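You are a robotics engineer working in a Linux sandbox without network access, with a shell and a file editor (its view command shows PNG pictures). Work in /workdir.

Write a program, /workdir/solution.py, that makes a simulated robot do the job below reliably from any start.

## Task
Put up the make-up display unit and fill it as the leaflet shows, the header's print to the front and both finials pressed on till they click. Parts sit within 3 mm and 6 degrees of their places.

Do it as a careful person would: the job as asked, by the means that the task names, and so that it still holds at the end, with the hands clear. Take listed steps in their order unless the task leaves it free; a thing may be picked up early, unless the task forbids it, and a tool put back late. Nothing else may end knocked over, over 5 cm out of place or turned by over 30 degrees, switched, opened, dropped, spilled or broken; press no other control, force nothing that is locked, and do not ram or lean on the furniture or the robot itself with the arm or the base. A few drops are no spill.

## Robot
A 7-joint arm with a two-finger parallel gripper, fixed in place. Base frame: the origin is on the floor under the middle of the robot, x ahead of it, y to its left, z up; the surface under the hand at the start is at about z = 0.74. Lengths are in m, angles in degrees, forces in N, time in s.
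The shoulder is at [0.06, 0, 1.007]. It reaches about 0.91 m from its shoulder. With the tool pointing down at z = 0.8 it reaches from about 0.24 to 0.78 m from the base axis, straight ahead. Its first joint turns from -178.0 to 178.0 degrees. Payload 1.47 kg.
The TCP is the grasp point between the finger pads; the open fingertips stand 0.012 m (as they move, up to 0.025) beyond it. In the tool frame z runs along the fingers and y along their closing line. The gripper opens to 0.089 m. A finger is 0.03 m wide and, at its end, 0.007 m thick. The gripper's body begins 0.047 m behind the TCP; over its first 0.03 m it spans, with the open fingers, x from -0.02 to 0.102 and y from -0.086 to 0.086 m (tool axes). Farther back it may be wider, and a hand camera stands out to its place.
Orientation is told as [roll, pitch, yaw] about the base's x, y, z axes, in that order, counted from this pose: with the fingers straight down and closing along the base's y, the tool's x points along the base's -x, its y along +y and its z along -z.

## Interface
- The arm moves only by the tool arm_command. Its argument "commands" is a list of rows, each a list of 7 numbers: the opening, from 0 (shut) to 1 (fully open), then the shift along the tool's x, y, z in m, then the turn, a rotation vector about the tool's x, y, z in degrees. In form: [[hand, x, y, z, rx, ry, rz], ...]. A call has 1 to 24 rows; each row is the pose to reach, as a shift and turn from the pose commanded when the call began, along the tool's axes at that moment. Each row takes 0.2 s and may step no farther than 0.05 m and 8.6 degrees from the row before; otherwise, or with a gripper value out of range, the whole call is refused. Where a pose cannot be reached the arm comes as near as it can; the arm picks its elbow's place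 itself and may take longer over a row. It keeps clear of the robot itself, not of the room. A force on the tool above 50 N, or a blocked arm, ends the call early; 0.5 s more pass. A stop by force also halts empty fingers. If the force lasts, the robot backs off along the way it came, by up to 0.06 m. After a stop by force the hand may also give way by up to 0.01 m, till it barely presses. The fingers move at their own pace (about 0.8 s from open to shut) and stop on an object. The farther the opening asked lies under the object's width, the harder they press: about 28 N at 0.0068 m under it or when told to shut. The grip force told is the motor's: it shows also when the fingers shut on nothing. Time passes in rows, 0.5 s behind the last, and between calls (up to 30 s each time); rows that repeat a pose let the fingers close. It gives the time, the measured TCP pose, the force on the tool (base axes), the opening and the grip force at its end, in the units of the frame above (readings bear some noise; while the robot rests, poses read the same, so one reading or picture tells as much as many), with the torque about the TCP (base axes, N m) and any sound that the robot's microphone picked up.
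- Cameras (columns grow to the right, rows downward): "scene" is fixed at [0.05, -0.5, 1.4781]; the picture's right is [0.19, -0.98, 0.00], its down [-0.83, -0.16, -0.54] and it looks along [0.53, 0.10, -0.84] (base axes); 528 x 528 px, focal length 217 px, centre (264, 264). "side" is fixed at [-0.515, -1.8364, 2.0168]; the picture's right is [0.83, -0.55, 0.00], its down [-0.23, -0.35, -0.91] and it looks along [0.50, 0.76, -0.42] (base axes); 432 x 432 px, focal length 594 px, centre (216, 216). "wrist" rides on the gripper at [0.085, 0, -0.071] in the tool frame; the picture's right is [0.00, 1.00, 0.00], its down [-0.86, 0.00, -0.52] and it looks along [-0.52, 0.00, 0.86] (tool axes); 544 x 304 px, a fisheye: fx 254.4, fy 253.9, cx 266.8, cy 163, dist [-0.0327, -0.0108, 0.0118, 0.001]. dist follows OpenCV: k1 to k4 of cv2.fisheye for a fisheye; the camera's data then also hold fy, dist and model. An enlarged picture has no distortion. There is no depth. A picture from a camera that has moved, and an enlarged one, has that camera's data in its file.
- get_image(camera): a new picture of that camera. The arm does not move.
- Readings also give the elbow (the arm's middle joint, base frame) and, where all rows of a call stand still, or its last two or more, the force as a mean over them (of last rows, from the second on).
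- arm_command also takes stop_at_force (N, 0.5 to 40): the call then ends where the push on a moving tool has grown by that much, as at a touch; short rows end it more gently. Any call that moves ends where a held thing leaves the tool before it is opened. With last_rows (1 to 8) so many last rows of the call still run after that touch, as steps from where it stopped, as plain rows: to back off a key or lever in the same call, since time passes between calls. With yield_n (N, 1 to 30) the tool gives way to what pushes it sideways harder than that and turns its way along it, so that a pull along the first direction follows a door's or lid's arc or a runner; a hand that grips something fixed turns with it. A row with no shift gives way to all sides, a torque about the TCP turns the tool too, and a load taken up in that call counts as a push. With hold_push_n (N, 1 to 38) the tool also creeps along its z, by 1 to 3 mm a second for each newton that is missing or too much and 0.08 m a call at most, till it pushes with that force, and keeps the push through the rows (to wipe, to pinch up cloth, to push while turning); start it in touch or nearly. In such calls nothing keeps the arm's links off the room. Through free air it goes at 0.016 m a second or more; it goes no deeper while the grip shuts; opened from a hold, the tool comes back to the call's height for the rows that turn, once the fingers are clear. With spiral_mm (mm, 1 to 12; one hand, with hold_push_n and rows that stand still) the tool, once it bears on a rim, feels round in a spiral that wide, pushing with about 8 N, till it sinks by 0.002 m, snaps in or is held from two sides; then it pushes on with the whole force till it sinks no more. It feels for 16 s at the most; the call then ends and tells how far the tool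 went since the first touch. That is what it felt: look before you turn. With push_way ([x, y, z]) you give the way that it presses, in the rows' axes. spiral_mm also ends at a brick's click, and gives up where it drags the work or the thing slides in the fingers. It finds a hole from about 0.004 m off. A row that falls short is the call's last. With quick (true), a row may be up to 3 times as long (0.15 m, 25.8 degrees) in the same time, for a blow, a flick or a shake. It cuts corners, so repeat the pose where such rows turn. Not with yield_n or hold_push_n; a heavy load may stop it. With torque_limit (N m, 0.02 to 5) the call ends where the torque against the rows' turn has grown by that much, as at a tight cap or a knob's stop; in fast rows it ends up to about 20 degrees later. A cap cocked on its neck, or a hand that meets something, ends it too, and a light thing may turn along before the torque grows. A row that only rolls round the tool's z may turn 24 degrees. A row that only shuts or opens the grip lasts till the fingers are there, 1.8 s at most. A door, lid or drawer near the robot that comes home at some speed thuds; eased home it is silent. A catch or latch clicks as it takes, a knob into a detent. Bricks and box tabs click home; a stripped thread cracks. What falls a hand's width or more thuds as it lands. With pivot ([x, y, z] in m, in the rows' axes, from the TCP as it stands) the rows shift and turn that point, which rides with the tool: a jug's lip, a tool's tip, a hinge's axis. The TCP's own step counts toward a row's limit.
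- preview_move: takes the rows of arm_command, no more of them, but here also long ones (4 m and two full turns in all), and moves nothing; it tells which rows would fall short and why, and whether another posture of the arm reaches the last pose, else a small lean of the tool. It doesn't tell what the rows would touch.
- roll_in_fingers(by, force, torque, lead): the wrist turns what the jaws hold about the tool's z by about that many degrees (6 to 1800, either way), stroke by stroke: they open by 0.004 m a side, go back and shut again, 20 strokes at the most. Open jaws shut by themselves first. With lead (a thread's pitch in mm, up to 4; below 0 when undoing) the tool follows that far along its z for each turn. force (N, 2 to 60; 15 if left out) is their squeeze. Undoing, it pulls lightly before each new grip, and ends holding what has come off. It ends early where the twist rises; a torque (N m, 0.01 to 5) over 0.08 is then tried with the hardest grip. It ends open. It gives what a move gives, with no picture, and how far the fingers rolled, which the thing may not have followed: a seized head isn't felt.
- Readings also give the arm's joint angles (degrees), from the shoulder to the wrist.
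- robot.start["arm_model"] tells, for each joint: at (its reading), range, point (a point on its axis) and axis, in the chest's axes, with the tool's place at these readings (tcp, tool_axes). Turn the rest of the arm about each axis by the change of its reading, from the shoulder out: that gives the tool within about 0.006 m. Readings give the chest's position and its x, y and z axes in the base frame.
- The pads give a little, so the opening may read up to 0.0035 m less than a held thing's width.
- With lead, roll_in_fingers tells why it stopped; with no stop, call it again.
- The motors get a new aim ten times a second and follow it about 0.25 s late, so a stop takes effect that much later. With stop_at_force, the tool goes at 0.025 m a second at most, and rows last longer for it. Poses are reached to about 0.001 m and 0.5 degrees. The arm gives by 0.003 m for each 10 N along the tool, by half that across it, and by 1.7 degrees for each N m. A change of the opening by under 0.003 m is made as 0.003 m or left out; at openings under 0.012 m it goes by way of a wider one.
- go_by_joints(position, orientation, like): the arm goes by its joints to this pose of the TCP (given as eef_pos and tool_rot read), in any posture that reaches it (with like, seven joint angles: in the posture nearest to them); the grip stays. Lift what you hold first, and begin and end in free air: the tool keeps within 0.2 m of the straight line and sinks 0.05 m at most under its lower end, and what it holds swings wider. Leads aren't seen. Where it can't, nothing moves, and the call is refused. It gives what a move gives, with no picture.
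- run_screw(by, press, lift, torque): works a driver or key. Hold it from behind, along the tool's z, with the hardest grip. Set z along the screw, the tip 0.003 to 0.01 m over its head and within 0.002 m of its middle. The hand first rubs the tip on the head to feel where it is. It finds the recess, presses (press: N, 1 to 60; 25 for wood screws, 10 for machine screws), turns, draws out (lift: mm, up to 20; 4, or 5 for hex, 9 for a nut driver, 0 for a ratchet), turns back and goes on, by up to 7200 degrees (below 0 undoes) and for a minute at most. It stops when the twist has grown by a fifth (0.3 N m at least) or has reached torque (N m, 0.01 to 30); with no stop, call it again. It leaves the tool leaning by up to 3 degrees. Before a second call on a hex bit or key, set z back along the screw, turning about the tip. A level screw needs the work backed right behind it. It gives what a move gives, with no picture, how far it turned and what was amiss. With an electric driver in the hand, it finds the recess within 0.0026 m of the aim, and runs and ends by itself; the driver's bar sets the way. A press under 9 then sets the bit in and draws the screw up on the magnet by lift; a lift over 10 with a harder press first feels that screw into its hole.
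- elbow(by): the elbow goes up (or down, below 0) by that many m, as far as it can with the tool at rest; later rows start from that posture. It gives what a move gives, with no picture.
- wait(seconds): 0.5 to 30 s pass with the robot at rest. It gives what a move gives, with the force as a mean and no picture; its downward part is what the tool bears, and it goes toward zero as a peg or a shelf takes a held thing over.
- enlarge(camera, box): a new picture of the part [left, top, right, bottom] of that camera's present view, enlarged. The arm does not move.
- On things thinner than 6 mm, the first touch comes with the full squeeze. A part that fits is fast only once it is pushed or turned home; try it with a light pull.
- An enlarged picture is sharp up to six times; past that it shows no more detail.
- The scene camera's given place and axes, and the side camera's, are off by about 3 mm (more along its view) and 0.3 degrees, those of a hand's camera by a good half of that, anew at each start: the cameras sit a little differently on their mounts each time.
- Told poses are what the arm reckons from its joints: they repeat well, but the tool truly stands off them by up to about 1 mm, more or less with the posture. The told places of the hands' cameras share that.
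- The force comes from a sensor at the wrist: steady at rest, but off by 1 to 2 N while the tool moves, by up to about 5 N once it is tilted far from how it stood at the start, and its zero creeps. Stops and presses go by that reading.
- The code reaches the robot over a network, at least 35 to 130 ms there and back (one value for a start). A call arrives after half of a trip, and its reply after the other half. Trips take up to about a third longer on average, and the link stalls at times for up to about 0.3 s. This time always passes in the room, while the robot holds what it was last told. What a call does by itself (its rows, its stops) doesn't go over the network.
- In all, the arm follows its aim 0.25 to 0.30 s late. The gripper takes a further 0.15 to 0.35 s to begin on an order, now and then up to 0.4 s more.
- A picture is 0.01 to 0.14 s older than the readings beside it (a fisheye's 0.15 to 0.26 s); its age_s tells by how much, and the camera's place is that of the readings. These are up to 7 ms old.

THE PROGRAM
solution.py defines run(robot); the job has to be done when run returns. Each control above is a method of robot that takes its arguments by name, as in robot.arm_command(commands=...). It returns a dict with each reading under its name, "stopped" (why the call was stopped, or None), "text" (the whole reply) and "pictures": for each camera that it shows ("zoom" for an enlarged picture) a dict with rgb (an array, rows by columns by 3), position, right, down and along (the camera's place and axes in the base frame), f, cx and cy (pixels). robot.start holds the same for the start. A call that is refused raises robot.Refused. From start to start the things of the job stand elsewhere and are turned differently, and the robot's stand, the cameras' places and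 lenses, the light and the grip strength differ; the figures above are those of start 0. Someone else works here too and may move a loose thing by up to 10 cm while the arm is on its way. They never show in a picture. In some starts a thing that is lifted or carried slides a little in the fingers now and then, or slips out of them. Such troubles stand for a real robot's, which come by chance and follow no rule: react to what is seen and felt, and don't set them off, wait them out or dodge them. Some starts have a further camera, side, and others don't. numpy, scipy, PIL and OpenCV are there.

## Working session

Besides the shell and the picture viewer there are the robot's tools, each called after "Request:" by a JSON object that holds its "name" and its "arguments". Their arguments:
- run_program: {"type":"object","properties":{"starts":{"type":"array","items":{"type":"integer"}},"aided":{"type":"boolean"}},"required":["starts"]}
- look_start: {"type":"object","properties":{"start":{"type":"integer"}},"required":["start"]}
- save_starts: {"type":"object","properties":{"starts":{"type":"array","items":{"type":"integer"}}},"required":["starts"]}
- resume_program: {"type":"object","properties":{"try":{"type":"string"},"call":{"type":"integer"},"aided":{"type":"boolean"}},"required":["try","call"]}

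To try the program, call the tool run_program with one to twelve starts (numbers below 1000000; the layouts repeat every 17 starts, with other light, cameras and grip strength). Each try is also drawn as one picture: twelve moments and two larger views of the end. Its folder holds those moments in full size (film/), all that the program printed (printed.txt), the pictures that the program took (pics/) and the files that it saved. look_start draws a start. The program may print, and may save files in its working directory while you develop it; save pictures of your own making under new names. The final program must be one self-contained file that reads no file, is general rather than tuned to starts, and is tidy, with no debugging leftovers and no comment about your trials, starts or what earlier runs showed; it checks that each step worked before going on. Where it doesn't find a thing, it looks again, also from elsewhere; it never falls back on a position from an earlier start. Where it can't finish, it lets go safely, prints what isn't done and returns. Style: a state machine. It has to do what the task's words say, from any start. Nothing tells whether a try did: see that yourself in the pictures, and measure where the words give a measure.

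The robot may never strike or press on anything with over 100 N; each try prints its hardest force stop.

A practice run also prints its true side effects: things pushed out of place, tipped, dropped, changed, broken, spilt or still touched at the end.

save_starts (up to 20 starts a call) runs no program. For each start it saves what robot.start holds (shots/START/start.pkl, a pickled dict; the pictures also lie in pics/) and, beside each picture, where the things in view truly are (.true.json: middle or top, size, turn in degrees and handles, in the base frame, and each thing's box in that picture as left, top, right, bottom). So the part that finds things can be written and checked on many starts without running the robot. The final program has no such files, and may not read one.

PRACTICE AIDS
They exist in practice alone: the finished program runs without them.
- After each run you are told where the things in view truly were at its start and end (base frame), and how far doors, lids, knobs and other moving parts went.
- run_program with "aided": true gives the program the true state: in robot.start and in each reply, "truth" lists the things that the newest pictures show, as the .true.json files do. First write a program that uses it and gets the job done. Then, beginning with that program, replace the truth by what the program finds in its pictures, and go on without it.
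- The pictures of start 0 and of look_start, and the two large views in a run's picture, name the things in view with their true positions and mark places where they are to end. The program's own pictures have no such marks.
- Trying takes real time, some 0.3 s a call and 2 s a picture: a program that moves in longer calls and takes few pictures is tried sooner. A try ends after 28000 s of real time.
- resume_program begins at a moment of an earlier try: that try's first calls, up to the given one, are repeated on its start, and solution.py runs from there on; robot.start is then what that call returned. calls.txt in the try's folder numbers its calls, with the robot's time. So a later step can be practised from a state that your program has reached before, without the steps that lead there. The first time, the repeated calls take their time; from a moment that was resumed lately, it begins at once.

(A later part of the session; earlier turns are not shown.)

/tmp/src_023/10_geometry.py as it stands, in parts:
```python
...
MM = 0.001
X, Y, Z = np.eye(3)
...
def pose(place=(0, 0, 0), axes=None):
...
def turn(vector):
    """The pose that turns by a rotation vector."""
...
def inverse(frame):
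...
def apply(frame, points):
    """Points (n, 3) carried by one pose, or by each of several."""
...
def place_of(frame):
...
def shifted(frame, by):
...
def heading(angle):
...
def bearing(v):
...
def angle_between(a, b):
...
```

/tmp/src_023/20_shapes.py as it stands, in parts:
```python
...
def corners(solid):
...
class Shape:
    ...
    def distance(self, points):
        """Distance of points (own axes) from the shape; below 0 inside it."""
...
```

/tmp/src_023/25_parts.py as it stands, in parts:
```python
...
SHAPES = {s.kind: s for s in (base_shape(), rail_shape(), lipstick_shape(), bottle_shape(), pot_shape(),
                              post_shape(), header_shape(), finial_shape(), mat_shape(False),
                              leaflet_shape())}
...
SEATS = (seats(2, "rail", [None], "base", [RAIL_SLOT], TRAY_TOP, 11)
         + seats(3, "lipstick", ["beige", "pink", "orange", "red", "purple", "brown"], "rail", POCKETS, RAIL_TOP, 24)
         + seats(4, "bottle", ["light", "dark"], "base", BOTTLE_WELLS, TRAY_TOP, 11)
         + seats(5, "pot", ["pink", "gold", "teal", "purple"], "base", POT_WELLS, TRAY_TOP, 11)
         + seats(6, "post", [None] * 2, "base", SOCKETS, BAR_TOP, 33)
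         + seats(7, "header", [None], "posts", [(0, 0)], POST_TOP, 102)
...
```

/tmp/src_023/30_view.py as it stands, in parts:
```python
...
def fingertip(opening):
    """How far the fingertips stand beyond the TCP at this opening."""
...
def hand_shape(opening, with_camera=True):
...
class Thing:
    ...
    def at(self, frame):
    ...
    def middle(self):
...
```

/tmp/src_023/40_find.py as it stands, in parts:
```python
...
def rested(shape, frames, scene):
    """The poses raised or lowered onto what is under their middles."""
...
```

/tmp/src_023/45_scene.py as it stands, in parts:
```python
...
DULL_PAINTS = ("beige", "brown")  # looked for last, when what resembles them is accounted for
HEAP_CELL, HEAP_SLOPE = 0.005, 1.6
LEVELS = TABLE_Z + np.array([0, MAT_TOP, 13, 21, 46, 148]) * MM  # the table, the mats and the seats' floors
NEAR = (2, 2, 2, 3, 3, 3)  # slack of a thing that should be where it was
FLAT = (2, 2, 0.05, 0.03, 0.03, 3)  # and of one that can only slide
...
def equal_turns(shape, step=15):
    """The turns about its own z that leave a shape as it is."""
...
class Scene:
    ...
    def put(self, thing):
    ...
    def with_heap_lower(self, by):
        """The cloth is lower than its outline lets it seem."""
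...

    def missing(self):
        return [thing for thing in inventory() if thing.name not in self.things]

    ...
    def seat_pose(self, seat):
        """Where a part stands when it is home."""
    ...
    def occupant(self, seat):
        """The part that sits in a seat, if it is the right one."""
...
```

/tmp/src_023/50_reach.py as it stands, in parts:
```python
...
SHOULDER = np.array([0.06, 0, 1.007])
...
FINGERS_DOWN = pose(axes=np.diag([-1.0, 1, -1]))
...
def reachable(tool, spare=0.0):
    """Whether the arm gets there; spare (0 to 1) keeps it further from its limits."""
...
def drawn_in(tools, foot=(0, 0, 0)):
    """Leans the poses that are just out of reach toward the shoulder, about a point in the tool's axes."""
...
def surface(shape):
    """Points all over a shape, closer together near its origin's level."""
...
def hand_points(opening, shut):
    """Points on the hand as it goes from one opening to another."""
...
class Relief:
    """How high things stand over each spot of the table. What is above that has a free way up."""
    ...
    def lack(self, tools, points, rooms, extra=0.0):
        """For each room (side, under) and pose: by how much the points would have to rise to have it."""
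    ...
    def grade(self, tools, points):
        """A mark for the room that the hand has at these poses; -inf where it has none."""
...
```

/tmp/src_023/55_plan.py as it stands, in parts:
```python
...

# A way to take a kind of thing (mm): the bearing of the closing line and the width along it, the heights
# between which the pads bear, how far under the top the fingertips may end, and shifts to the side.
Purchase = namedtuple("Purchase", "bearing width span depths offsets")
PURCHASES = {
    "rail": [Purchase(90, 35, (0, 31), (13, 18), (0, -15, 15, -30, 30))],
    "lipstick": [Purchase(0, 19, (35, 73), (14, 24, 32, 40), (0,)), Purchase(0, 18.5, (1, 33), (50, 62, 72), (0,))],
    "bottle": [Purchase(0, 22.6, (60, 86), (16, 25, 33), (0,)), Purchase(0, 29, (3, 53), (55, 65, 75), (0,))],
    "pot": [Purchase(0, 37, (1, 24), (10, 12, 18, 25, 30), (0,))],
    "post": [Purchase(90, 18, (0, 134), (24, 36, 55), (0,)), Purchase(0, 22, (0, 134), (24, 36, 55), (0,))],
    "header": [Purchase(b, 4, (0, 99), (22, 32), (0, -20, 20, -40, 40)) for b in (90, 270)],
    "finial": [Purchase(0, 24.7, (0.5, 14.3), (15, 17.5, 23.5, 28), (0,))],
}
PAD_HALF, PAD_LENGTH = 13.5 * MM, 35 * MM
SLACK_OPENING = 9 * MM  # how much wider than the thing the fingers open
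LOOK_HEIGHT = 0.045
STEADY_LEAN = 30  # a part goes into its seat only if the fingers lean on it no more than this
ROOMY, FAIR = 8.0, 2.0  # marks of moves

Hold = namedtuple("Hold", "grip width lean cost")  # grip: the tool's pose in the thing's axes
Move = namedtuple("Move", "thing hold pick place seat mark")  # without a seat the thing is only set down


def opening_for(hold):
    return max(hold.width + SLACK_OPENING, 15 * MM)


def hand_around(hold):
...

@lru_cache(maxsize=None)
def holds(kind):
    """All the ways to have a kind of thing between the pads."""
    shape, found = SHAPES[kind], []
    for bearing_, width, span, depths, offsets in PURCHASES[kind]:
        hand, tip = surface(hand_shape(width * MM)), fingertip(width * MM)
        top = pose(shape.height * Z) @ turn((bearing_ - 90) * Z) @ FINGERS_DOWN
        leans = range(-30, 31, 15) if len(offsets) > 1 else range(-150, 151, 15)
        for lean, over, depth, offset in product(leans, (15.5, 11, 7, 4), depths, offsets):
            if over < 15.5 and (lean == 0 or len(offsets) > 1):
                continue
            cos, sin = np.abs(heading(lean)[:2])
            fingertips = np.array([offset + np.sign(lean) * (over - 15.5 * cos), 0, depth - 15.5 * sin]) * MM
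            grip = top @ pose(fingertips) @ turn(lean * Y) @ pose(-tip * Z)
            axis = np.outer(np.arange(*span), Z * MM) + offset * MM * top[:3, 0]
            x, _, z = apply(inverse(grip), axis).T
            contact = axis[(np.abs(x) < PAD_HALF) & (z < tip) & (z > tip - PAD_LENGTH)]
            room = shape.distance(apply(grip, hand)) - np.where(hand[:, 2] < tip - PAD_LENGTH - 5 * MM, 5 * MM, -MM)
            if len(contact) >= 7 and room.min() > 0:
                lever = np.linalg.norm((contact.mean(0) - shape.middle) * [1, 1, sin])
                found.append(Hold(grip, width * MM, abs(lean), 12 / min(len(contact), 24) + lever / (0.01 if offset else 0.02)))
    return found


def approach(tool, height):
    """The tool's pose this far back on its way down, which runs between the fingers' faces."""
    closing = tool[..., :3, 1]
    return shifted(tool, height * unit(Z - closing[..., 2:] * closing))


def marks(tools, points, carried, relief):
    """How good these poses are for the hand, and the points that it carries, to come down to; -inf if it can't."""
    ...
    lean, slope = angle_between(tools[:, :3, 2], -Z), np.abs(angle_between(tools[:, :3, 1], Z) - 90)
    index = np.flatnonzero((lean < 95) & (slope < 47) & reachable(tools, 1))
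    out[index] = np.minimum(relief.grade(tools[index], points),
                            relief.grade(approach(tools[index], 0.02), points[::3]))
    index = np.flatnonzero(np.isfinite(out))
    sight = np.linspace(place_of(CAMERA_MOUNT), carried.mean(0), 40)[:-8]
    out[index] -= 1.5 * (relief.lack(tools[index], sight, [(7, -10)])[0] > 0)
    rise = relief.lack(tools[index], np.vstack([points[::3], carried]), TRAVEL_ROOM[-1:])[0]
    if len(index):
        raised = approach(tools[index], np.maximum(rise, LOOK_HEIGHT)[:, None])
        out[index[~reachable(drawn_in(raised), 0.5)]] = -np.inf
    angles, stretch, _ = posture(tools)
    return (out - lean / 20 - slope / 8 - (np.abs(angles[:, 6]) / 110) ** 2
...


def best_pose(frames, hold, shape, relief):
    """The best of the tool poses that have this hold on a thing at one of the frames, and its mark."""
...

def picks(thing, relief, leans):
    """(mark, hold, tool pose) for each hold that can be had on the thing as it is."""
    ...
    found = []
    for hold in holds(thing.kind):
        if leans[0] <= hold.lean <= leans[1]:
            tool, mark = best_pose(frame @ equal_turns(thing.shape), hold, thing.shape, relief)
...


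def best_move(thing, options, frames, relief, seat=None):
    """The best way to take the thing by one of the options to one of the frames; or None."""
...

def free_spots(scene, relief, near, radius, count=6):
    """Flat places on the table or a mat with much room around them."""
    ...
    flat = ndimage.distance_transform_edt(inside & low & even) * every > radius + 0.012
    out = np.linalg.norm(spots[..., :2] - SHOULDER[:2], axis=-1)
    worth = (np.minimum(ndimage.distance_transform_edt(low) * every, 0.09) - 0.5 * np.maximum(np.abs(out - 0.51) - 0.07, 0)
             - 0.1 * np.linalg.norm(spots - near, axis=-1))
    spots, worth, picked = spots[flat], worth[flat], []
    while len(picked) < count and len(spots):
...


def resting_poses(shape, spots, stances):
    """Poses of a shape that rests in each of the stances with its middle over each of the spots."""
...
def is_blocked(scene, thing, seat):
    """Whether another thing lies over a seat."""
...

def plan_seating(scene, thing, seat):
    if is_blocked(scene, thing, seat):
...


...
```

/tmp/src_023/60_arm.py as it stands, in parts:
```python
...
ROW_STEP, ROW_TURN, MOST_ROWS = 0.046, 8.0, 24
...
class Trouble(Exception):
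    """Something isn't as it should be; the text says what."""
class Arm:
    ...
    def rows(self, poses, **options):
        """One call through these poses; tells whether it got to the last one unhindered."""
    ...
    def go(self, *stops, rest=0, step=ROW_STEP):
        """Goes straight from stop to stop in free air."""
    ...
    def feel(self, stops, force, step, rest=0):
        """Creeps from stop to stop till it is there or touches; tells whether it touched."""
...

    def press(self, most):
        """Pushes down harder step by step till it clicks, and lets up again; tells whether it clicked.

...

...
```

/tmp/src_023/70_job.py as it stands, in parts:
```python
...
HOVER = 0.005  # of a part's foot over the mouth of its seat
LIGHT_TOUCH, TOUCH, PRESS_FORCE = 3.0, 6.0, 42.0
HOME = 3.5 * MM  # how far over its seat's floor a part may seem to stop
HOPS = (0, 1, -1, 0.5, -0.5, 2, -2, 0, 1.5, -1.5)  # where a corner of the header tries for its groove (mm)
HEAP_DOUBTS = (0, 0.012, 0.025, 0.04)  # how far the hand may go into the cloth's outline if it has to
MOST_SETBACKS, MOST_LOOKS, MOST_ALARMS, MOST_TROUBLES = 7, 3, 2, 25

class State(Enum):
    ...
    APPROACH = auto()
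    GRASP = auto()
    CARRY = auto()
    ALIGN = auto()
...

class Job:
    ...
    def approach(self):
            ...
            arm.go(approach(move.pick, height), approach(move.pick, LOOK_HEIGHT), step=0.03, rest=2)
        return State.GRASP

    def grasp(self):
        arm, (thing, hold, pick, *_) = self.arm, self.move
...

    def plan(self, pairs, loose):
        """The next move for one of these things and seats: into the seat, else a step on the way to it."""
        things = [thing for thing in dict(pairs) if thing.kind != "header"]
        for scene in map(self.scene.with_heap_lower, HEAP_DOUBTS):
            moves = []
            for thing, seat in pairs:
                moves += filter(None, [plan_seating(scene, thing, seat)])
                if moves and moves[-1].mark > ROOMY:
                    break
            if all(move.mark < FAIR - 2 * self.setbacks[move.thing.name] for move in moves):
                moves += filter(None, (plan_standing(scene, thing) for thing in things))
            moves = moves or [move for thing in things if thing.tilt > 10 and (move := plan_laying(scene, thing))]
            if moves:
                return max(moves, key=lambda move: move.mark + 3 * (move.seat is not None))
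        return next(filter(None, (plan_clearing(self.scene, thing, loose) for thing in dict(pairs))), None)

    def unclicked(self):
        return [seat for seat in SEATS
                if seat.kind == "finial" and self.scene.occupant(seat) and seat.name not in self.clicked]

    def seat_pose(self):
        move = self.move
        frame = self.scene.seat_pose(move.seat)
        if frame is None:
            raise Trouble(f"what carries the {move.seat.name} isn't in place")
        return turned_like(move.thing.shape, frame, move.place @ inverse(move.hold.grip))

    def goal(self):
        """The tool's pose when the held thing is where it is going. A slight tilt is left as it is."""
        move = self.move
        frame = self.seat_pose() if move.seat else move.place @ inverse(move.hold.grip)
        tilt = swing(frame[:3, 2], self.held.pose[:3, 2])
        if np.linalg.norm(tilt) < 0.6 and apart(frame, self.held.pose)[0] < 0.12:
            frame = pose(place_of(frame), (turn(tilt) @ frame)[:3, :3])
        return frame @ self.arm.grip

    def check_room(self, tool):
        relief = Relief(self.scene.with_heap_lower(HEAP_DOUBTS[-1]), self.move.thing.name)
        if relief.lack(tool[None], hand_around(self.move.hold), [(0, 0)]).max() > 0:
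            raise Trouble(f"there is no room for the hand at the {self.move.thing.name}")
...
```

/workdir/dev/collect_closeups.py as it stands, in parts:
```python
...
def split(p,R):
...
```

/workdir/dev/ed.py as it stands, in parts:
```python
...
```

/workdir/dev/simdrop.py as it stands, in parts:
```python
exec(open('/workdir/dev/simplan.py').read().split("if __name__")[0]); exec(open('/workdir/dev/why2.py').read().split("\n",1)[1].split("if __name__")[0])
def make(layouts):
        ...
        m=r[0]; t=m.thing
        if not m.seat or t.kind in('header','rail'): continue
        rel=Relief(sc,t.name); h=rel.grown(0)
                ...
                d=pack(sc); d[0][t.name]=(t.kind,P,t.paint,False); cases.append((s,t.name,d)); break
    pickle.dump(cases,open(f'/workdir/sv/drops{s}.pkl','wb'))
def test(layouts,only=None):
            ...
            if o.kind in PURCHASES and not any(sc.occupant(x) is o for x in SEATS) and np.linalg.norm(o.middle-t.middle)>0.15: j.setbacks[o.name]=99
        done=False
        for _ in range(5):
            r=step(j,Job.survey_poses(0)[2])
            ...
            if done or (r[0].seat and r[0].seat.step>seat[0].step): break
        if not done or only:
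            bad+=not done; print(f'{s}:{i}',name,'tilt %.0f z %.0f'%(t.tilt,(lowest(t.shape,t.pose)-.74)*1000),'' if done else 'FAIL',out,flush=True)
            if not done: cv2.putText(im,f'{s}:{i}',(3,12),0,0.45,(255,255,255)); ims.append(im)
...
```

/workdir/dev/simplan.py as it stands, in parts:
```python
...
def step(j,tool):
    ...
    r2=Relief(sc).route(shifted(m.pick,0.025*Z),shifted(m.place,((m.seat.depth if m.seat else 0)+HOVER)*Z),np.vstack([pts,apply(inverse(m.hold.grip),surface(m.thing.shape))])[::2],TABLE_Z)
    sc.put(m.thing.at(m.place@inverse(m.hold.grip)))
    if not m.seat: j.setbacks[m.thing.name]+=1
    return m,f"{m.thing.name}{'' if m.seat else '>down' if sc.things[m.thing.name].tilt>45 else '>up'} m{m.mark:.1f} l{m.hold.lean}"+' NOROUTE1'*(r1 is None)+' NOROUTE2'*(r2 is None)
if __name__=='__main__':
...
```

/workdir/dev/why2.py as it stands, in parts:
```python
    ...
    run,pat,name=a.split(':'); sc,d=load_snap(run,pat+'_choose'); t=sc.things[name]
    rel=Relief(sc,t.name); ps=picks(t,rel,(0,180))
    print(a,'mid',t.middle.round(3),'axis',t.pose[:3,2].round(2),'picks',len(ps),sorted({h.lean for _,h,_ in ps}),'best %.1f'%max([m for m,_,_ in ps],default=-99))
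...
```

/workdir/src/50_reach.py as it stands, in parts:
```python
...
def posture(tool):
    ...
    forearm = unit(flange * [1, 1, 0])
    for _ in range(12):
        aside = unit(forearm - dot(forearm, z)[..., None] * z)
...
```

```bash
cd /workdir; python3 - <<'EOF'
exec(open('dev/ed.py').read())
between('55_plan.py','# A way to take a kind','PAD_HALF, PAD_LENGTH','''# A way to take a kind of thing (mm): the bearing of the closing line and the width along it, the heights
# between which the pads bear, how far under the top the fingertips may end, shifts to the side, how far the
# fingers reach past the line that they bear on, their most lean, and the roll after which all this holds.
Purchase = namedtuple("Purchase", "bearing width span depths offsets overs lean roll",
                      defaults=((0,), (15.5, 11, 7, 4), 180, 0))
PURCHASES = {
    "rail": [Purchase(90, 35, (0, 31), (13, 18), (0, -15, 15, -30, 30), (15.5,), 30)],
    "lipstick": [Purchase(0, 19, (35, 73), (14, 24, 32, 40)), Purchase(0, 18.5, (1, 33), (50, 62, 72))],
    "bottle": [Purchase(0, 22.6, (60, 86), (16, 25, 33)), Purchase(0, 29, (3, 53), (55, 65, 75))],
    "pot": [Purchase(0, 37, (1, 24), (10, 12, 18, 25, 30))],
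    "post": [Purchase(90, 18, (0, 134), (24, 36, 55)), Purchase(0, 22, (0, 134), (24, 36, 55))],
    "header": [Purchase(b, 4, (0, 99), (22, 32), (0, -20, 20, -40, 40), (15.5,), 30) for b in (90, 270)],
    "finial": [Purchase(0, 24.7, (0.5, 14.3), (15, 17.5, 23.5, 28))],
}
# Less sure ones, for things that have fallen awkwardly.
MAKESHIFTS = {
    "rail": [Purchase(90, width, (0, 31), (13, 18), (0, -30, 30, -55, 55, -75, 75), (15.5,), 180, roll)
             for width, roll in ((35, 0), (32, 90))],
    "lipstick": [Purchase(0, 19, (35, 73), (14, 24, 40), (-6, 6), (4,)), Purchase(0, 18.5, (1, 33), (62, 72), (-6, 6), (4,)),
                 Purchase(90, 74, (1, 18), (7, 14), lean=30, roll=90)],
    "pot": [Purchase(0, 37, (1, 24), (6,)), Purchase(90, 25, (3, 34), (14, 24), lean=0, roll=90)],
    "post": [Purchase(b, width, (0, 134), (24, 55, 90, 120), (-6, 0, 6), (4,)) for b, width in ((90, 18), (0, 22))],
    "finial": [Purchase(0, 24.7, (0.5, 14.3), (11,)), Purchase(90, 20.5, (5, 20), (12, 17), lean=0, roll=90)],
}
''')
between('55_plan.py','@lru_cache(maxsize=None)\ndef holds','def approach(','''@lru_cache(maxsize=None)
def holds(kind, makeshift):
    """All the ways to have a kind of thing between the pads."""
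    shape, found = SHAPES[kind], []
    for way in PURCHASES[kind] + MAKESHIFTS.get(kind, []) * makeshift:
        hand, tip = surface(hand_shape(way.width * MM)), fingertip(way.width * MM)
        needed = np.where(hand[:, 2] < tip - PAD_LENGTH - 5 * MM, 5 * MM, -MM)
        rolled = pose(shape.middle) @ turn(way.roll * X)
        half = apply(inverse(rolled), shape.corners)[:, 2].max()
        top = rolled @ pose(half * Z) @ turn((way.bearing - 90) * Z) @ FINGERS_DOWN
        for lean, over, depth, offset in product(range(-way.lean, way.lean + 1, 15), way.overs, way.depths, way.offsets):
            cos, sin = np.abs(heading(lean)[:2])
            fingertips = np.array([offset + np.copysign(1, lean) * (over - 15.5 * cos), 0, depth - 15.5 * sin]) * MM
            grip = top @ pose(fingertips) @ turn(lean * Y) @ pose(-tip * Z)
            axis = apply(top, np.outer(2 * half - np.arange(*way.span) * MM, Z) + offset * MM * X)
            x, _, z = apply(inverse(grip), axis).T
            contact = axis[(np.abs(x) < PAD_HALF) & (z < tip) & (z > tip - PAD_LENGTH)]
            sure = len(contact) >= 7 and abs(lean) <= 150 and (lean or over == 15.5)
            if (sure or makeshift and len(contact) >= 4) and (shape.distance(apply(grip, hand)) > needed).all():
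                lever = np.linalg.norm((contact.mean(0) - shape.middle) * [1, 1, sin])
                cost = 12 / min(len(contact), 24) + lever / (0.01 if offset else 0.02) + (not sure) * (15.5 - over) / 5
                found.append(Hold(grip, way.width * MM, round(angle_between(grip[:3, 2], -Z)), cost))
    return found


def touching(lean):
    """The tool's pose when the shut fingertips bear on the origin; leaning ones do so with their edge."""
    return FINGERS_DOWN @ turn(lean * Y) @ pose([np.sign(lean) * (PAD_HALF - 3 * MM), 0, -fingertip(0)])


''')
sub('55_plan.py','''    index = np.flatnonzero((lean < 95) & (slope < 47) & reachable(tools, 1))
''','''    index = np.flatnonzero((lean < 95) & (slope < 47))
    if not len(index):
        return out
    index = index[reachable(tools[index], 1)]
''',
'''    index = np.flatnonzero(np.isfinite(out))
    sight''','''    index = np.flatnonzero(np.isfinite(out))
    if not len(index):
        return out
    sight''',
'''    if len(index):
        raised = approach(tools[index], np.maximum(rise, LOOK_HEIGHT)[:, None])
        out[index[~reachable(drawn_in(raised), 0.5)]] = -np.inf
''','''    raised = approach(tools[index], np.maximum(rise, LOOK_HEIGHT)[:, None])
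    out[index[~reachable(drawn_in(raised), 0.5)]] = -np.inf
''',
'def picks(thing, relief, leans):','def picks(thing, relief, most_lean, makeshift=False):',
'''    for hold in holds(thing.kind):
        if leans[0] <= hold.lean <= leans[1]:''','''    for hold in holds(thing.kind, makeshift):
        if hold.lean <= most_lean:''',
'''    out = np.linalg.norm(spots[..., :2] - SHOULDER[:2], axis=-1)
    worth = (np.minimum(ndimage.distance_transform_edt(low) * every, 0.09) - 0.5 * np.maximum(np.abs(out - 0.51) - 0.07, 0)
             - 0.1 * np.linalg.norm(spots - near, axis=-1))
''','''    worth = (np.minimum(ndimage.distance_transform_edt(low) * every, 0.09) - 0.5 * out_of_ease(spots)
             - 0.1 * np.linalg.norm(spots - near, axis=-1))
''',
'def free_spots(','''def out_of_ease(spots):
    """How far spots lie from the ring in which the hand can lean every way."""
    return np.maximum(np.abs(np.linalg.norm(spots[..., :2] - SHOULDER[:2], axis=-1) - 0.51) - 0.07, 0)


def free_spots(''')
between('55_plan.py','def plan_seating',None,'''def after(move):
    return move.thing.at(move.place @ inverse(move.hold.grip))


def plan_seating(scene, thing, seat):
    if is_blocked(scene, thing, seat):
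        return None
    relief = Relief(scene, thing.name)
    options = [(mark - hold.lean / 10, hold, pick)
               for mark, hold, pick in picks(thing, relief, 90 if thing.kind == "finial" else STEADY_LEAN)]
    return best_move(thing, options, scene.seat_pose(seat) @ equal_turns(thing.shape), relief, seat)


def plan_standing(scene, thing, makeshift):
    """The move that stands a thing on a free spot."""
    relief, shape = Relief(scene, thing.name), thing.shape
    spots = free_spots(scene, relief, thing.middle, np.hypot(*shape.corners.T[:2]).max())
    frames = resting_poses(shape, spots, turn(np.arange(0, 360, 20)[:, None] * Z))
    return best_move(thing, picks(thing, relief, 90, makeshift), frames, relief) if len(spots) else None


def plan_laying(scene, thing, makeshift):
    """The move that lays a thing down where it can be stood up; that is easiest with its top outward.

    The rail is set on its end, since it can't be rolled between the pads.
    """
    relief, shape = Relief(scene, thing.name), thing.shape
    options, moves = picks(thing, relief, 180, makeshift), []
    spins, radius = ((90, 270), 0.03) if thing.kind == "rail" else ((0, 90, 180, 270), shape.radius)
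    for spot, angle in product(free_spots(scene, relief, thing.middle, radius) if options else [], (90, -90, 45, -45, 0)):
        stances = turn((bearing(spot - SHOULDER) + angle + 90) * Z) @ turn(90 * X) @ turn(np.outer(spins, Z))
        move = best_move(thing, options, resting_poses(shape, spot[None], stances), relief)
        then = move and plan_standing(scene, after(move), makeshift and thing.kind == "rail")
        if then:
            moves.append(move._replace(mark=min(move.mark, then.mark)))
            if moves[-1].mark > 2 * FAIR or len(moves) == 5:
                break
    return max(moves, key=lambda move: move.mark, default=None)


def plan_aside(scene, thing, makeshift):
    return plan_standing(scene, thing, makeshift) or plan_laying(scene, thing, makeshift)


def plan_dragging(scene, thing):
    """The move that draws a thing into the open, under the shut fingertips."""
    relief, shape = Relief(scene, thing.name), thing.shape
    ways = heading(np.arange(0, 360, 5))[:, None] * np.arange(0, 0.12, 0.005)[:, None]
    frames, ends = shifted(thing.pose, ways.reshape(-1, 3)), thing.middle + ways
    core = shape.middle + 0.88 * (surface(shape) - shape.middle)
    free = relief.lack(frames, core, [(0, -1)]).reshape(ways.shape[:2]) < 0
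    free &= ((ends[..., :2] > scene.table[0] + 0.05) & (ends[..., :2] < scene.table[1] - 0.05)).all(-1)
    free[:, 0] = True
    crowding = relief.lack(rested(shape, frames, scene), surface(shape)[::3], OPEN_ROOM).clip(0, 0.03).sum(0)
    costs = crowding.reshape(free.shape) + 0.2 * out_of_ease(ends) + 0.05 * np.linalg.norm(ways, axis=-1)
    costs[~np.logical_and.accumulate(free, axis=1)] = np.inf
    top = pose([*thing.middle[:2], thing.corners[:, 2].max()]) @ turn(np.arange(0, 360, 15)[:, None] * Z)
    tools = np.concatenate([top @ touching(lean) for lean in range(-60, 61, 15)])
    for index in costs.min(1).argsort():
        if costs[index].min() > costs[0, 0] - 3 * MM:
            break
        way = ways[index, costs[index].argmin()]
        grades = np.min([marks(shifted(tools, part * way), hand_points(0.015, 0.0), fingertip(0) * Z[None], relief)
                         for part in (0, 1 / 3, 2 / 3, 1)], axis=0)
        if np.isfinite(grades.max()):
            tool = tools[grades.argmax()]
            return Move(thing, Hold(inverse(thing.pose) @ tool, 0.0, 0, 0), tool, shifted(tool, way), None, grades.max())
    return None


def plan_pressing(scene, seat):
    """The move that sets the shut fingertips on the top of what sits in a seat."""
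    thing = scene.occupant(seat)
    frames = scene.seat_pose(seat) @ equal_turns(thing.shape)
    for lean in (0, 6, -6, 12, -12, 20, -20):
        hold = Hold(pose(thing.shape.height * Z) @ touching(lean), 0.0, lean, 0)
        tool, mark = best_pose(frames, hold, thing.shape, Relief(scene, thing.name))
        if np.isfinite(mark):
            return Move(thing, hold, tool, tool, seat, mark)
    return None
''')
sub('55_plan.py','ROOMY, FAIR = 8.0, 2.0  # marks of moves\n','ROOMY, FAIR = 8.0, 2.0  # marks of moves\nOPEN_ROOM = [(14, -3), (30, -25), (50, -50)]  # around a thing that lies in the open: to the side and underneath\n')
sub('45_scene.py','''    def missing(self):''','''    def without(self, *things):
        scene = copy(self)
        scene.things = {name: thing for name, thing in self.things.items() if thing not in things}
        return scene

    def missing(self):''')
between('70_job.py','    def plan(self, pairs, loose):','    def unclicked','''    def plan(self, pairs, loose):
        """The next move for these things and seats: one that gets a thing on, else one that makes room for that."""
        for makeshift in (False, True):
            for scene in map(self.scene.with_heap_lower, HEAP_DOUBTS):
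                if move := self.plan_onward(scene, pairs, makeshift):
                    return move
            hindrances = [other for pair in pairs for other in self.hindrances(scene, pair, loose, makeshift)]
            for other, doubt in product(hindrances, HEAP_DOUBTS[::2]):
                if move := plan_aside(self.scene.with_heap_lower(doubt), other, makeshift):
                    return move
        stuck = (thing for thing in [*dict(pairs), *hindrances] if not plan_aside(scene, thing, True))
        return next(filter(None, (plan_dragging(self.scene, thing) for thing in stuck if thing.kind != "header")), None)

    def plan_onward(self, scene, pairs, makeshift):
        """The best move into a seat, else a step on the way to one."""
        moves = []
        for thing, seat in pairs:
            moves += filter(None, [plan_seating(scene, thing, seat)])
            if moves and moves[-1].mark > ROOMY:
                break
        things = {thing: seat for thing, seat in pairs if thing.kind != "header"}
        if all(move.mark < FAIR - 2 * self.setbacks[move.thing.name] for move in moves):
            standing = filter(None, (plan_standing(scene, thing, makeshift) for thing in things))
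            moves += [move for move in standing if move.thing.tilt > 10 or plan_seating(scene, after(move), things[move.thing])]
        moves = moves or [move for thing in things if thing.tilt > 10 and (move := plan_laying(scene, thing, makeshift))]
        return max(moves, key=lambda move: move.mark + 3 * (move.seat is not None), default=None)

    def hindrances(self, scene, pair, loose, makeshift):
        """The loose things that keep a thing from getting on toward its seat."""
        thing, seat = pair
        ends = np.array([thing.middle, place_of(scene.seat_pose(seat))])
        gaps = {other: np.linalg.norm(ends - other.middle, axis=1).min() - other.shape.radius - thing.shape.radius
                for other in loose if other is not thing and other.kind != "header"}
        near = sorted((other for other in gaps if gaps[other] < 0.07), key=gaps.get)
        if not (near and self.plan_onward(scene.without(*near), [pair], makeshift)):
            return []
        return [other for other in near if self.plan_onward(scene.without(other), [pair], makeshift)] or near

''')
sub('70_job.py','''    GRASP = auto()
''','''    DRAG = auto()
    GRASP = auto()
''','''        return State.GRASP

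''','''        return State.GRASP if move.hold.width else State.DRAG

    def drag(self):
        """Draws a thing that can't be taken where it lies into the open."""
        arm, (thing, _, pick, place, *_) = self.arm, self.move
        self.setbacks[thing.name] += 1
        arm.open_to(0)
        arm.go(approach(pick, arm.tool[2, 3] - pick[2, 3]), approach(pick, 2 * HOME), step=0.02)
        if not arm.feel([approach(pick, -3 * HOME)], LIGHT_TOUCH, 0.0015):
            raise Trouble(f"the fingertips didn't meet the {thing.name}")
        arm.wipe(place_of(place) - place_of(pick), DRAG_FORCE)
        arm.go(shifted(arm.tool, (pick[2, 3] + 0.02 - arm.tool[2, 3]) * Z), step=0.012)
        return State.SURVEY

''','LIGHT_TOUCH, TOUCH, PRESS_FORCE = 3.0, 6.0, 42.0','LIGHT_TOUCH, DRAG_FORCE, TOUCH, PRESS_FORCE = 3.0, 4.0, 6.0, 42.0',
'''        frame = self.seat_pose() if move.seat else move.place @ inverse(move.hold.grip)''','''        frame = self.seat_pose() if move.seat else after(move).pose''',
'frame, move.place @ inverse(move.hold.grip))','frame, after(move).pose)')
sub('60_arm.py','''    def press(self, most):''','''    def wipe(self, way, force):
        """Goes sideways while it keeps pushing down."""
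        tool = self.tool
        self.rows(shifted(tool, np.outer(np.linspace(0, 1, MOST_ROWS), way * [1, 1, 0])), hold_push_n=force,
                  push_way=(-tool[2, :3]).tolist())

    def press(self, most):''')
sub('dev/simplan.py',"'' if m.seat else '>down'","'' if m.seat else '>DRAG%s'%(place_of(m.place-m.pick)[:2]*1000).round() if not m.hold.width else '>down'",
"    sc.put(m.thing.at(m.place@inverse(m.hold.grip)))","    sc.put(after(m) if m.hold.width else m.thing.at(rested(m.thing.shape,after(m).pose,sc)))")
sub('dev/why2.py','picks(t,rel,(0,180))','picks(t,rel,180,True)')
EOF
python3 - <<'EOF'
exec(open('/workdir/dev/common.py').read())
for k in PURCHASES: t=time.time(); print(k,len(holds(k,False)),len(holds(k,True)),round(time.time()-t,2))
EOF
export OMP_NUM_THREADS=1; python3 dev/simplan.py 1700,1701,1702,1703,1704,1705,1706,1707,1708 > /tmp/plan_a.txt 2>&1 & python3 dev/simplan.py 1709,1710,1711,1712,1713,1714,1715,1716 > /tmp/plan_b.txt 2>&1; wait; cat /tmp/plan_a.txt /tmp/plan_b.txt | cut -c1-230
```

```text
rail 40 419 0.33
lipstick 385 690 0.9
bottle 318 424 0.72
pot 255 450 0.55
post 331 786 1.1
header 98 98 0.12
finial 180 334 0.42
1700 13s UNDONE [] [] header m9.6 l0 off-20
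1701 16s UNDONE [] [] light bottle>up m3.3 l45; purple pot>up m8.2 l15; header m8.1 l15 off-6
1702 13s UNDONE [] [] beige lipstick>up m4.9 l75; header m9.7 l0 off-20
1703 14s UNDONE [] [] red lipstick>up m5.4 l60; header m7.4 l15 off-6
1704 16s UNDONE [] [] brown lipstick>up m4.8 l75; purple lipstick>up m-0.6 l60; header m12.8 l0 off0
1705 39s UNDONE [] [] orange lipstick>down m5.8 l105; orange lipstick>up m5.8 l60; red lipstick>down m-2.1 l75; red lipstick>up m6.0 l75; gold pot>up m10.2 l15; header m12.2 l0 off0
1706 12s UNDONE [] [] purple lipstick>up m5.0 l75; right post m4.2 l30; header m8.6 l15 off-6
1707 16s UNDONE [] [] pink lipstick>up m5.2 l60; dark bottle>up m4.5 l60; header m12.0 l0 off0
1708 27s UNDONE [] [] pink lipstick>up m5.4 l60; orange lipstick>up m4.0 l60; beige lipstick>down m-4.7 l135; beige lipstick m2.6 l30; header m5.9 l15 off-26
1709 22s UNDONE [] [] orange lipstick>down m6.0 l105; orange lipstick>up m6.0 l45; teal pot>up m9.9 l15; header m12.1 l0 off0
1710 11s UNDONE [] [] header m7.8 l15 off-6
1711 16s UNDONE [] [] red lipstick>up m5.9 l75; purple lipstick>up m1.6 l75; light bottle>up m5.4 l60; header m12.3 l0 off0
1712 13s UNDONE [] [] light bottle>up m5.4 l60; header m12.4 l0 off0
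1713 30s UNDONE [] [] purple lipstick>down m5.8 l105; purple lipstick>up m5.8 l60; brown lipstick>down m5.8 l90; brown lipstick m2.6 l30; right post>up m12.9 l0; gold pot>up m4.3 l30; header m12.3 l0 off0
1714 15s UNDONE [] [] beige lipstick>up m5.0 l75; pink pot>up m11.6 l15; header m11.6 l0 off0
1715 12s UNDONE [] [] dark bottle>up m5.4 l60; header m12.2 l0 off0
1716 33s UNDONE [] [] orange lipstick>up m5.9 l75; red lipstick>down m5.8 l90; red lipstick>up m5.8 l60; beige lipstick>down m5.8 l105; beige lipstick>up m5.8 l60; pink pot>up m11.0 l15; header m9.7 l0 off-20
```

```bash
cd /workdir; python3 - <<'EOF'
exec(open('dev/ed.py').read())
between('dev/simdrop.py',"        if not m.seat or t.kind","    pickle.dump",'''        if not m.seat or t.kind=='header': continue
        rel=Relief(sc,t.name); pts=surface(t.shape)
        for rep in range(3 if t.kind in('rail','finial') else 1):
          for _ in range(200):
            p=t.middle+rng.uniform(0.05,.9)*(sc.things[t.name].middle-t.middle)+rng.normal(size=3)*0.025
            tilt=rng.choice([0,90,180],p={'pot':[.5,.2,.3],'finial':[.4,.4,.2],'rail':[.2,.5,.3]}.get(t.kind,[.1,.9,0]))
            if t.kind=='finial' and tilt==180: tilt=144
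            P=rested(t.shape,pose(p)@turn(rng.uniform(0,360)*Z)@turn(tilt*X)@turn(90*rng.integers(4)*(t.kind!='rail')*Z)@pose(-t.shape.middle),sc)
            ok=lambda P: rel.lack(P[None],pts,[(0,0)]).max()<0.5*MM
            if ok(P):
                if rng.random()<.6:
                    way=heading(rng.uniform(0,360))*MM
                    for _ in range(60):
                        Q=rested(t.shape,shifted(P,way),sc)
                        if not ok(Q) or t.at(Q).middle[0]<sc.table[0,0]+0.03: break
                        P=Q
                d=pack(sc); d[0][t.name]=(t.kind,P,t.paint,False); cases.append((s,t.name,d)); break
''')
sub('dev/simdrop.py',"        done=False\n","        done=False; t0=time.time()\n","if not done or only:","if not done or only or 'DRAG' in str(out) or 'NOR' in str(out) or time.time()-t0>40:","'' if done else 'FAIL',out","'%.0fs'%(time.time()-t0),'' if done else 'FAIL',out")
EOF
export OMP_NUM_THREADS=1; python3 dev/simdrop.py make 1700,1701,1702,1703,1704,1705,1706,1707,1708 & python3 dev/simdrop.py make 1709,1710,1711,1712,1713,1714,1715,1716; wait
O=a timeout 400 python3 dev/simdrop.py test 1700,1702 > /tmp/da.txt 2>&1 & O=b timeout 400 python3 dev/simdrop.py test 1704,1710 > /tmp/db.txt 2>&1; wait; cat /tmp/da.txt /tmp/db.txt | cut -c1-260
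```

```text
1700:3 beige lipstick tilt 90 z 8 4s FAIL ['pink lipstick m13.1 l0', 'red lipstick m13.0 l0', 'purple lipstick m9.0 l15', 'brown lipstick m8.9 l15', 'beige lipstick>up m-0.3 l45']
1700:17 left finial tilt 144 z 8 211s FAIL ['right finial m11.9 l0', 'left finial>DRAG[-10.  17.] m6.7 l0']
1704:17 left finial tilt 90 z 0 207s  ['right finial m8.2 l15', 'left finial>DRAG[113. -20.] m6.0 l0', 'left finial m-6.2 l90']
```

```bash
cd /workdir; cat > /tmp/p1.py <<'EOF'
exec(open('/workdir/dev/simplan.py').read().split("if __name__")[0])
s,name,d=pickle.load(open('/workdir/sv/drops1700.pkl','rb'))[17]
sc=unpack(d); t=sc.things[name]; print(desc(t.pose),t.middle,t.pose[:3,2])
for mk in (False,True):
    t0=time.time(); ps=picks(t,Relief(sc,name),180,mk); print(mk,len(ps),sorted({h.lean for _,h,_ in ps}),time.time()-t0)
    t0=time.time(); m=plan_standing(sc,t,mk); print('stand',m and m.mark,time.time()-t0)
    t0=time.time(); m=plan_laying(sc,t,mk); print('lay',m and m.mark,time.time()-t0)
print(sorted({(h.lean) for h in holds('finial',False)}),sorted({(h.lean) for h in holds('finial',True)}))
# a lying finial in the open
for tilt in (90,100,144,180):
  for az in (90,45,0,-45,-90):
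    spot=free_spots(sc,Relief(sc,name),t.middle,0.02)[0]
    P=resting_poses(t.shape,spot[None],turn((bearing(spot-SHOULDER)+az+90)*Z)@turn(tilt*X))[0]
    u=t.at(P); m=plan_standing(sc,u,False); m2=plan_standing(sc,u,True); m3=plan_seating(sc,u,SEATS[-1]) or plan_seating(sc,u,SEATS[-2])
    print(tilt,az,spot.round(2),*[x and (round(x.mark,1),x.hold.lean) for x in (m,m2,m3)])
EOF
python3 /tmp/p1.py
```

```text
[542.4  57.9 769.3] tilt 144.0 yaw -94.9 [0.5419 0.0519 0.761 ] [-0.0503 -0.5856 -0.809 ]
False 18 [135, 150] 0.9402074813842773
stand None 0.25946712493896484
lay None 5.599020004272461
True 75 [135, 150, 165, 180] 1.6531853675842285
stand None 0.3186218738555908
lay None 17.246261835098267
[0, 15, 30, 45, 60, 75, 90, 105, 120, 135, 150] [0, 15, 30, 45, 60, 75, 90, 105, 120, 135, 150, 165, 180]
90 90 [0.54 0.1  0.75] None None (np.float64(-2.7), 75)
90 45 [0.54 0.1  0.75] None None (np.float64(-3.0), 75)
90 0 [0.54 0.1  0.75] None None (np.float64(-2.2), 45)
90 -45 [0.54 0.1  0.75] None None (np.float64(-3.0), 75)
90 -90 [0.54 0.1  0.75] None None (np.float64(-2.7), 75)
100 90 [0.54 0.1  0.75] None None (np.float64(-3.5), 75)
100 45 [0.54 0.1  0.75] None None (np.float64(-3.4), 75)
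100 0 [0.54 0.1  0.75] None None (np.float64(-3.4), 75)
100 -45 [0.54 0.1  0.75] None None (np.float64(-5.0), 90)
100 -90 [0.54 0.1  0.75] None None (np.float64(-4.6), 90)
144 90 [0.54 0.1  0.75] None None None
144 45 [0.54 0.1  0.75] None None None
144 0 [0.54 0.1  0.75] None None None
144 -45 [0.54 0.1  0.75] None None None
144 -90 [0.54 0.1  0.75] None None None
180 90 [0.54 0.1  0.75] None None None
180 45 [0.54 0.1  0.75] None None None
180 0 [0.54 0.1  0.75] None None None
180 -45 [0.54 0.1  0.75] None None None
180 -90 [0.54 0.1  0.75] None None None
```

```bash
cd /workdir; python3 - <<'EOF'
exec(open('dev/ed.py').read())
sub('55_plan.py','def plan_laying(scene, thing, makeshift):','def plan_laying(scene, thing, makeshift, seat=None):',
'''    """The move that lays a thing down where it can be stood up; that is easiest with its top outward.

    The rail is set on its end, since it can't be rolled between the pads.
    """''','''    """The move that lays a thing down; with a seat, so that it can be stood up or taken there next.

    The rail is set on its end, since it can't be rolled between the pads.
    """''',
'''        then = move and plan_standing(scene, after(move), makeshift and thing.kind == "rail")
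''','''        then = move if not (move and seat) else (plan_standing(scene, after(move), thing.kind == "rail")
                                                 or plan_seating(scene, after(move), seat))
''')
sub('70_job.py','''(move := plan_laying(scene, thing, makeshift))]''','''(move := plan_laying(scene, thing, makeshift, things[thing]))]''',
'''        for makeshift in (False, True):
            for scene in map(self.scene.with_heap_lower, HEAP_DOUBTS):''','''        for makeshift in (False, True):
            for scene in self.scene.doubted(dict(pairs)):''',
'''            for other, doubt in product(hindrances, HEAP_DOUBTS[::2]):
                if move := plan_aside(self.scene.with_heap_lower(doubt), other, makeshift):
                    return move
''','''            moves = (plan_aside(s, other, makeshift) for other in hindrances for s in self.scene.doubted([other]))
            if move := next(filter(None, moves), None):
                return move
''','''HEAP_DOUBTS = (0, 0.012, 0.025, 0.04)  # how far the hand may go into the cloth's outline if it has to
''','')
sub('45_scene.py','''    def without(self''','''    def doubted(self, things):
        """The scene and, if the cloth is near one of the things, the same with the cloth lower and lower."""
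        near = any((np.linalg.norm(self.heap - thing.middle, axis=1) < 0.2).any() for thing in things)
        return map(self.with_heap_lower, HEAP_DOUBTS if near else HEAP_DOUBTS[:1])

    def without(self''','HEAP_CELL, HEAP_SLOPE = 0.005, 1.6\n','HEAP_CELL, HEAP_SLOPE = 0.005, 1.6\nHEAP_DOUBTS = (0, 0.012, 0.025, 0.04)  # how far the hand may go into the cloth\'s outline if it has to\n')
sub('dev/simdrop.py','for _ in range(5):','for _ in range(12):')
EOF
export OMP_NUM_THREADS=1
O=a timeout 560 python3 dev/simdrop.py test 1700,1702,1703 > /tmp/da.txt 2>&1 & O=b timeout 560 python3 dev/simdrop.py test 1704,1710,1712 > /tmp/db.txt 2>&1; wait; cat /tmp/da.txt /tmp/db.txt | cut -c1-260
```

```text
1702:20 right finial tilt 90 z 24 5s FAIL []
1703:18 left finial tilt 144 z 0 18s  ['right finial m10.4 l0', 'left finial>DRAG[-115.    0.] m-0.2 l0', 'left finial>DRAG[-69. -12.] m6.8 l0', 'left finial>down m0.5 l120', 'left finial m0.5 l30']
1703:20 right finial tilt 90 z 46 10s FAIL []
1703:22 right finial tilt 0 z 24 10s  ['right finial>DRAG[4. 3.] m0.7 l0', 'right finial>DRAG[   0. -100.] m0.7 l0', 'right finial m2.7 l15']
2 of 69
1704:19 left finial tilt 144 z 0 38s  ['right finial m8.3 l15', 'left finial>DRAG[115. -10.] m5.3 l0', 'left finial>DRAG[55. -5.] m6.8 l0', 'left finial>down m-3.9 l135 NOROUTE1 NOROUTE2', 'left finial m0.8 l30']
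1710:2 rail tilt 90 z 8 3s FAIL ['rail>DRAG[-14. -38.] m6.8 l0']
1710:19 left finial tilt 0 z 24 10s FAIL ['right finial m11.8 l0']
1710:22 right finial tilt 90 z 46 9s FAIL []
1712:1 rail tilt 90 z 8 6s FAIL ['rail>DRAG[ 7. 80.] m6.8 l0']
4 of 69
```

```bash
cd /workdir; cat > /tmp/p2.py <<'EOF'
exec(open('/workdir/dev/simplan.py').read().split("if __name__")[0])
for L,i in ((1710,2),(1712,1)):
    s,name,d=pickle.load(open(f'/workdir/sv/drops{L}.pkl','rb'))[i]
    sc=unpack(d); t=sc.things[name]; print(desc(t.pose),t.middle,t.pose[:3,2],t.pose[:3,0])
    rel=Relief(sc,name); ps=picks(t,rel,180,True); print(len(ps),sorted([(round(m,1),h.width,round(angle_between(p[:3,2],-Z)),round(h.grip[0,3]*1000)) for m,h,p in ps])[::-1][:12])
    print('spots',free_spots(sc,rel,t.middle,0.03).round(2).tolist())
    m=plan_laying(sc,t,True); print('lay',m and (m.mark,desc(m.place),desc(after(m).pose)))
    if m: print('then',plan_standing(sc,after(m),True), len(picks(after(m),rel,180,True)), free_spots(sc,rel,t.middle,0.089))
EOF
python3 /tmp/p2.py; python3 -c "
import cv2,numpy as np
ims=[cv2.imread('/workdir/v/%s.png'%n) for n in 'ab']
cv2.imwrite('/workdir/v/c.png',cv2.resize(np.hstack(ims),None,fx=1.15,fy=1.15))"
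```

```text
[491.9 365.5 765.5] tilt 90.0 yaw -144.4 [0.4826 0.3785 0.7655] [-0.5823  0.813   0.    ] [-0.813  -0.5823  0.    ]
0 []
spots [[0.43, 0.44, 0.74], [0.51, 0.36, 0.75], [0.55, 0.22, 0.75], [0.49, 0.49, 0.74], [0.43, -0.22, 0.74], [0.64, 0.29, 0.75]]
lay None
[400.3 204.6 765.5] tilt 90.0 yaw -119.5 [0.3863 0.2125 0.7655] [-0.8705  0.4921  0.    ] [-0.4921 -0.8705  0.    ]
0 []
spots [[0.38, 0.37, 0.74], [0.46, 0.36, 0.74], [0.38, 0.27, 0.75], [0.64, 0.08, 0.74], [0.48, 0.13, 0.75], [0.5, 0.26, 0.75]]
lay None
```

View /workdir/v/c.png

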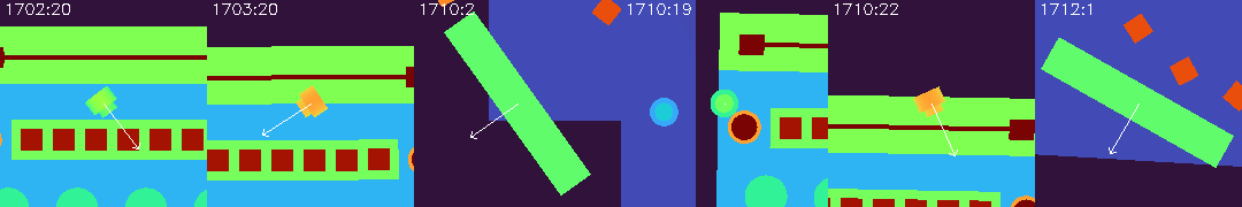

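```bash
cd /workdir; cat > /tmp/p2.py <<'EOF'
exec(open('/workdir/dev/simplan.py').read().split("if __name__")[0])
print(Counter((round(h.width*1000),h.lean) for h in holds('rail',True)))
print(Counter((round(h.width*1000),h.lean) for h in holds('pot',True)))
print(Counter((round(h.width*1000),h.lean) for h in holds('finial',True)))
print(Counter((round(h.width*1000),h.lean) for h in holds('lipstick',True) if h.width>.05))
s=SHAPES['rail']; print(s.middle,s.height)
EOF
python3 /tmp/p2.py
```

```text
Counter({(32, 90): 172, (35, 30): 48, (35, 15): 48, (35, 180): 28, (35, 165): 28, (35, 0): 24, (35, 45): 22, (35, 60): 15, (35, 150): 14, (35, 135): 4, (35, 120): 4, (35, 105): 4, (35, 90): 4, (35, 75): 4})
Counter({(37, 105): 48, (37, 120): 46, (37, 135): 42, (37, 90): 40, (37, 150): 38, (37, 165): 34, (37, 75): 34, (37, 15): 34, (37, 180): 32, (37, 60): 24, (37, 30): 24, (37, 0): 24, (37, 45): 22, (25, 90): 8})
Counter({(25, 105): 40, (25, 120): 38, (25, 135): 32, (25, 90): 32, (25, 150): 26, (25, 75): 26, (25, 15): 26, (25, 165): 24, (25, 0): 20, (25, 30): 18, (25, 180): 16, (25, 60): 14, (25, 45): 14, (20, 90): 8})
Counter({(74, 90): 18})
[0.    0.    0.016] 0.032
```

```bash
cd /workdir; cat > /tmp/p2.py <<'EOF'
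exec(open('/workdir/dev/simplan.py').read().split("if __name__")[0])
s,name,d=pickle.load(open(f'/workdir/sv/drops1710.pkl','rb'))[2]
sc=unpack(d); t=sc.things[name]; rel=Relief(sc,name); print(t.shape is SHAPES['rail'], t.pose)
hs=[h for h in holds('rail',True) if h.width<.033]
for h in hs[::12]:
    tools=t.pose@equal_turns(t.shape)@h.grip
    print((place_of(h.grip)*1000).round(),h.grip[:3,2].round(2),angle_between(tools[:,:3,2],-Z).round(),reachable(tools,1),rel.grade(tools,hand_around(h)),best_pose(t.pose@equal_turns(t.shape),h,t.shape,rel)[1])
EOF
python3 /tmp/p2.py
```

```text
True [[-0.813   0.     -0.5823  0.4919]
 [-0.5823 -0.      0.813   0.3655]
 [ 0.      1.      0.      0.7655]
 [ 0.      0.      0.      1.    ]]
[-0. 20. 16.] [ 0. -1.  0.] [  0. 180.] [False False] [ 6.8 -inf] -inf
[75. 25. 16.] [ 0. -1.  0.] [  0. 180.] [False False] [ 6.8 -inf] -inf
[49. 20. 16.] [ 0.26 -0.97  0.  ] [ 15. 165.] [False False] [ 6.8 -inf] -inf
[-88.   2.  16.] [ 0.71 -0.71  0.  ] [ 45. 135.] [False False] [-inf -inf] -inf
[-68. -30.  16.] [ 0.87  0.5  -0.  ] [120.  60.] [False False] [-inf -inf] -inf
[-65. -28.  16.] [ 0.5   0.87 -0.  ] [150.  30.] [False False] [-inf  6.8] -inf
[-36. -27.  16.] [ 0.26  0.97 -0.  ] [165.  15.] [False False] [-inf  6.8] -inf
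[  0. -24.  16.] [ 0.  1. -0.] [180.   0.] [False False] [-inf  6.8] -inf
[ 81. -32.  16.] [-0.26  0.97 -0.  ] [165.  15.] [False False] [-inf   5.] -inf
[ 65. -28.  16.] [-0.5   0.87 -0.  ] [150.  30.] [False False] [-inf  6.2] -inf
[ 43. -30.  16.] [-0.87  0.5  -0.  ] [120.  60.] [False False] [-inf -inf] -inf
[ 87. -13.  16.] [-0.97 -0.26  0.  ] [ 75. 105.] [False False] [-inf -inf] -inf
[ 6. 15. 16.] [-0.26 -0.97  0.  ] [ 15. 165.] [False False] [ 6.8 -inf] -inf
[81. 20. 16.] [-0.26 -0.97  0.  ] [ 15. 165.] [False False] [ 6.8 -inf] -inf
[55. 25. 16.] [-0. -1.  0.] [  0. 180.] [False False] [ 6.8 -inf] -inf
```

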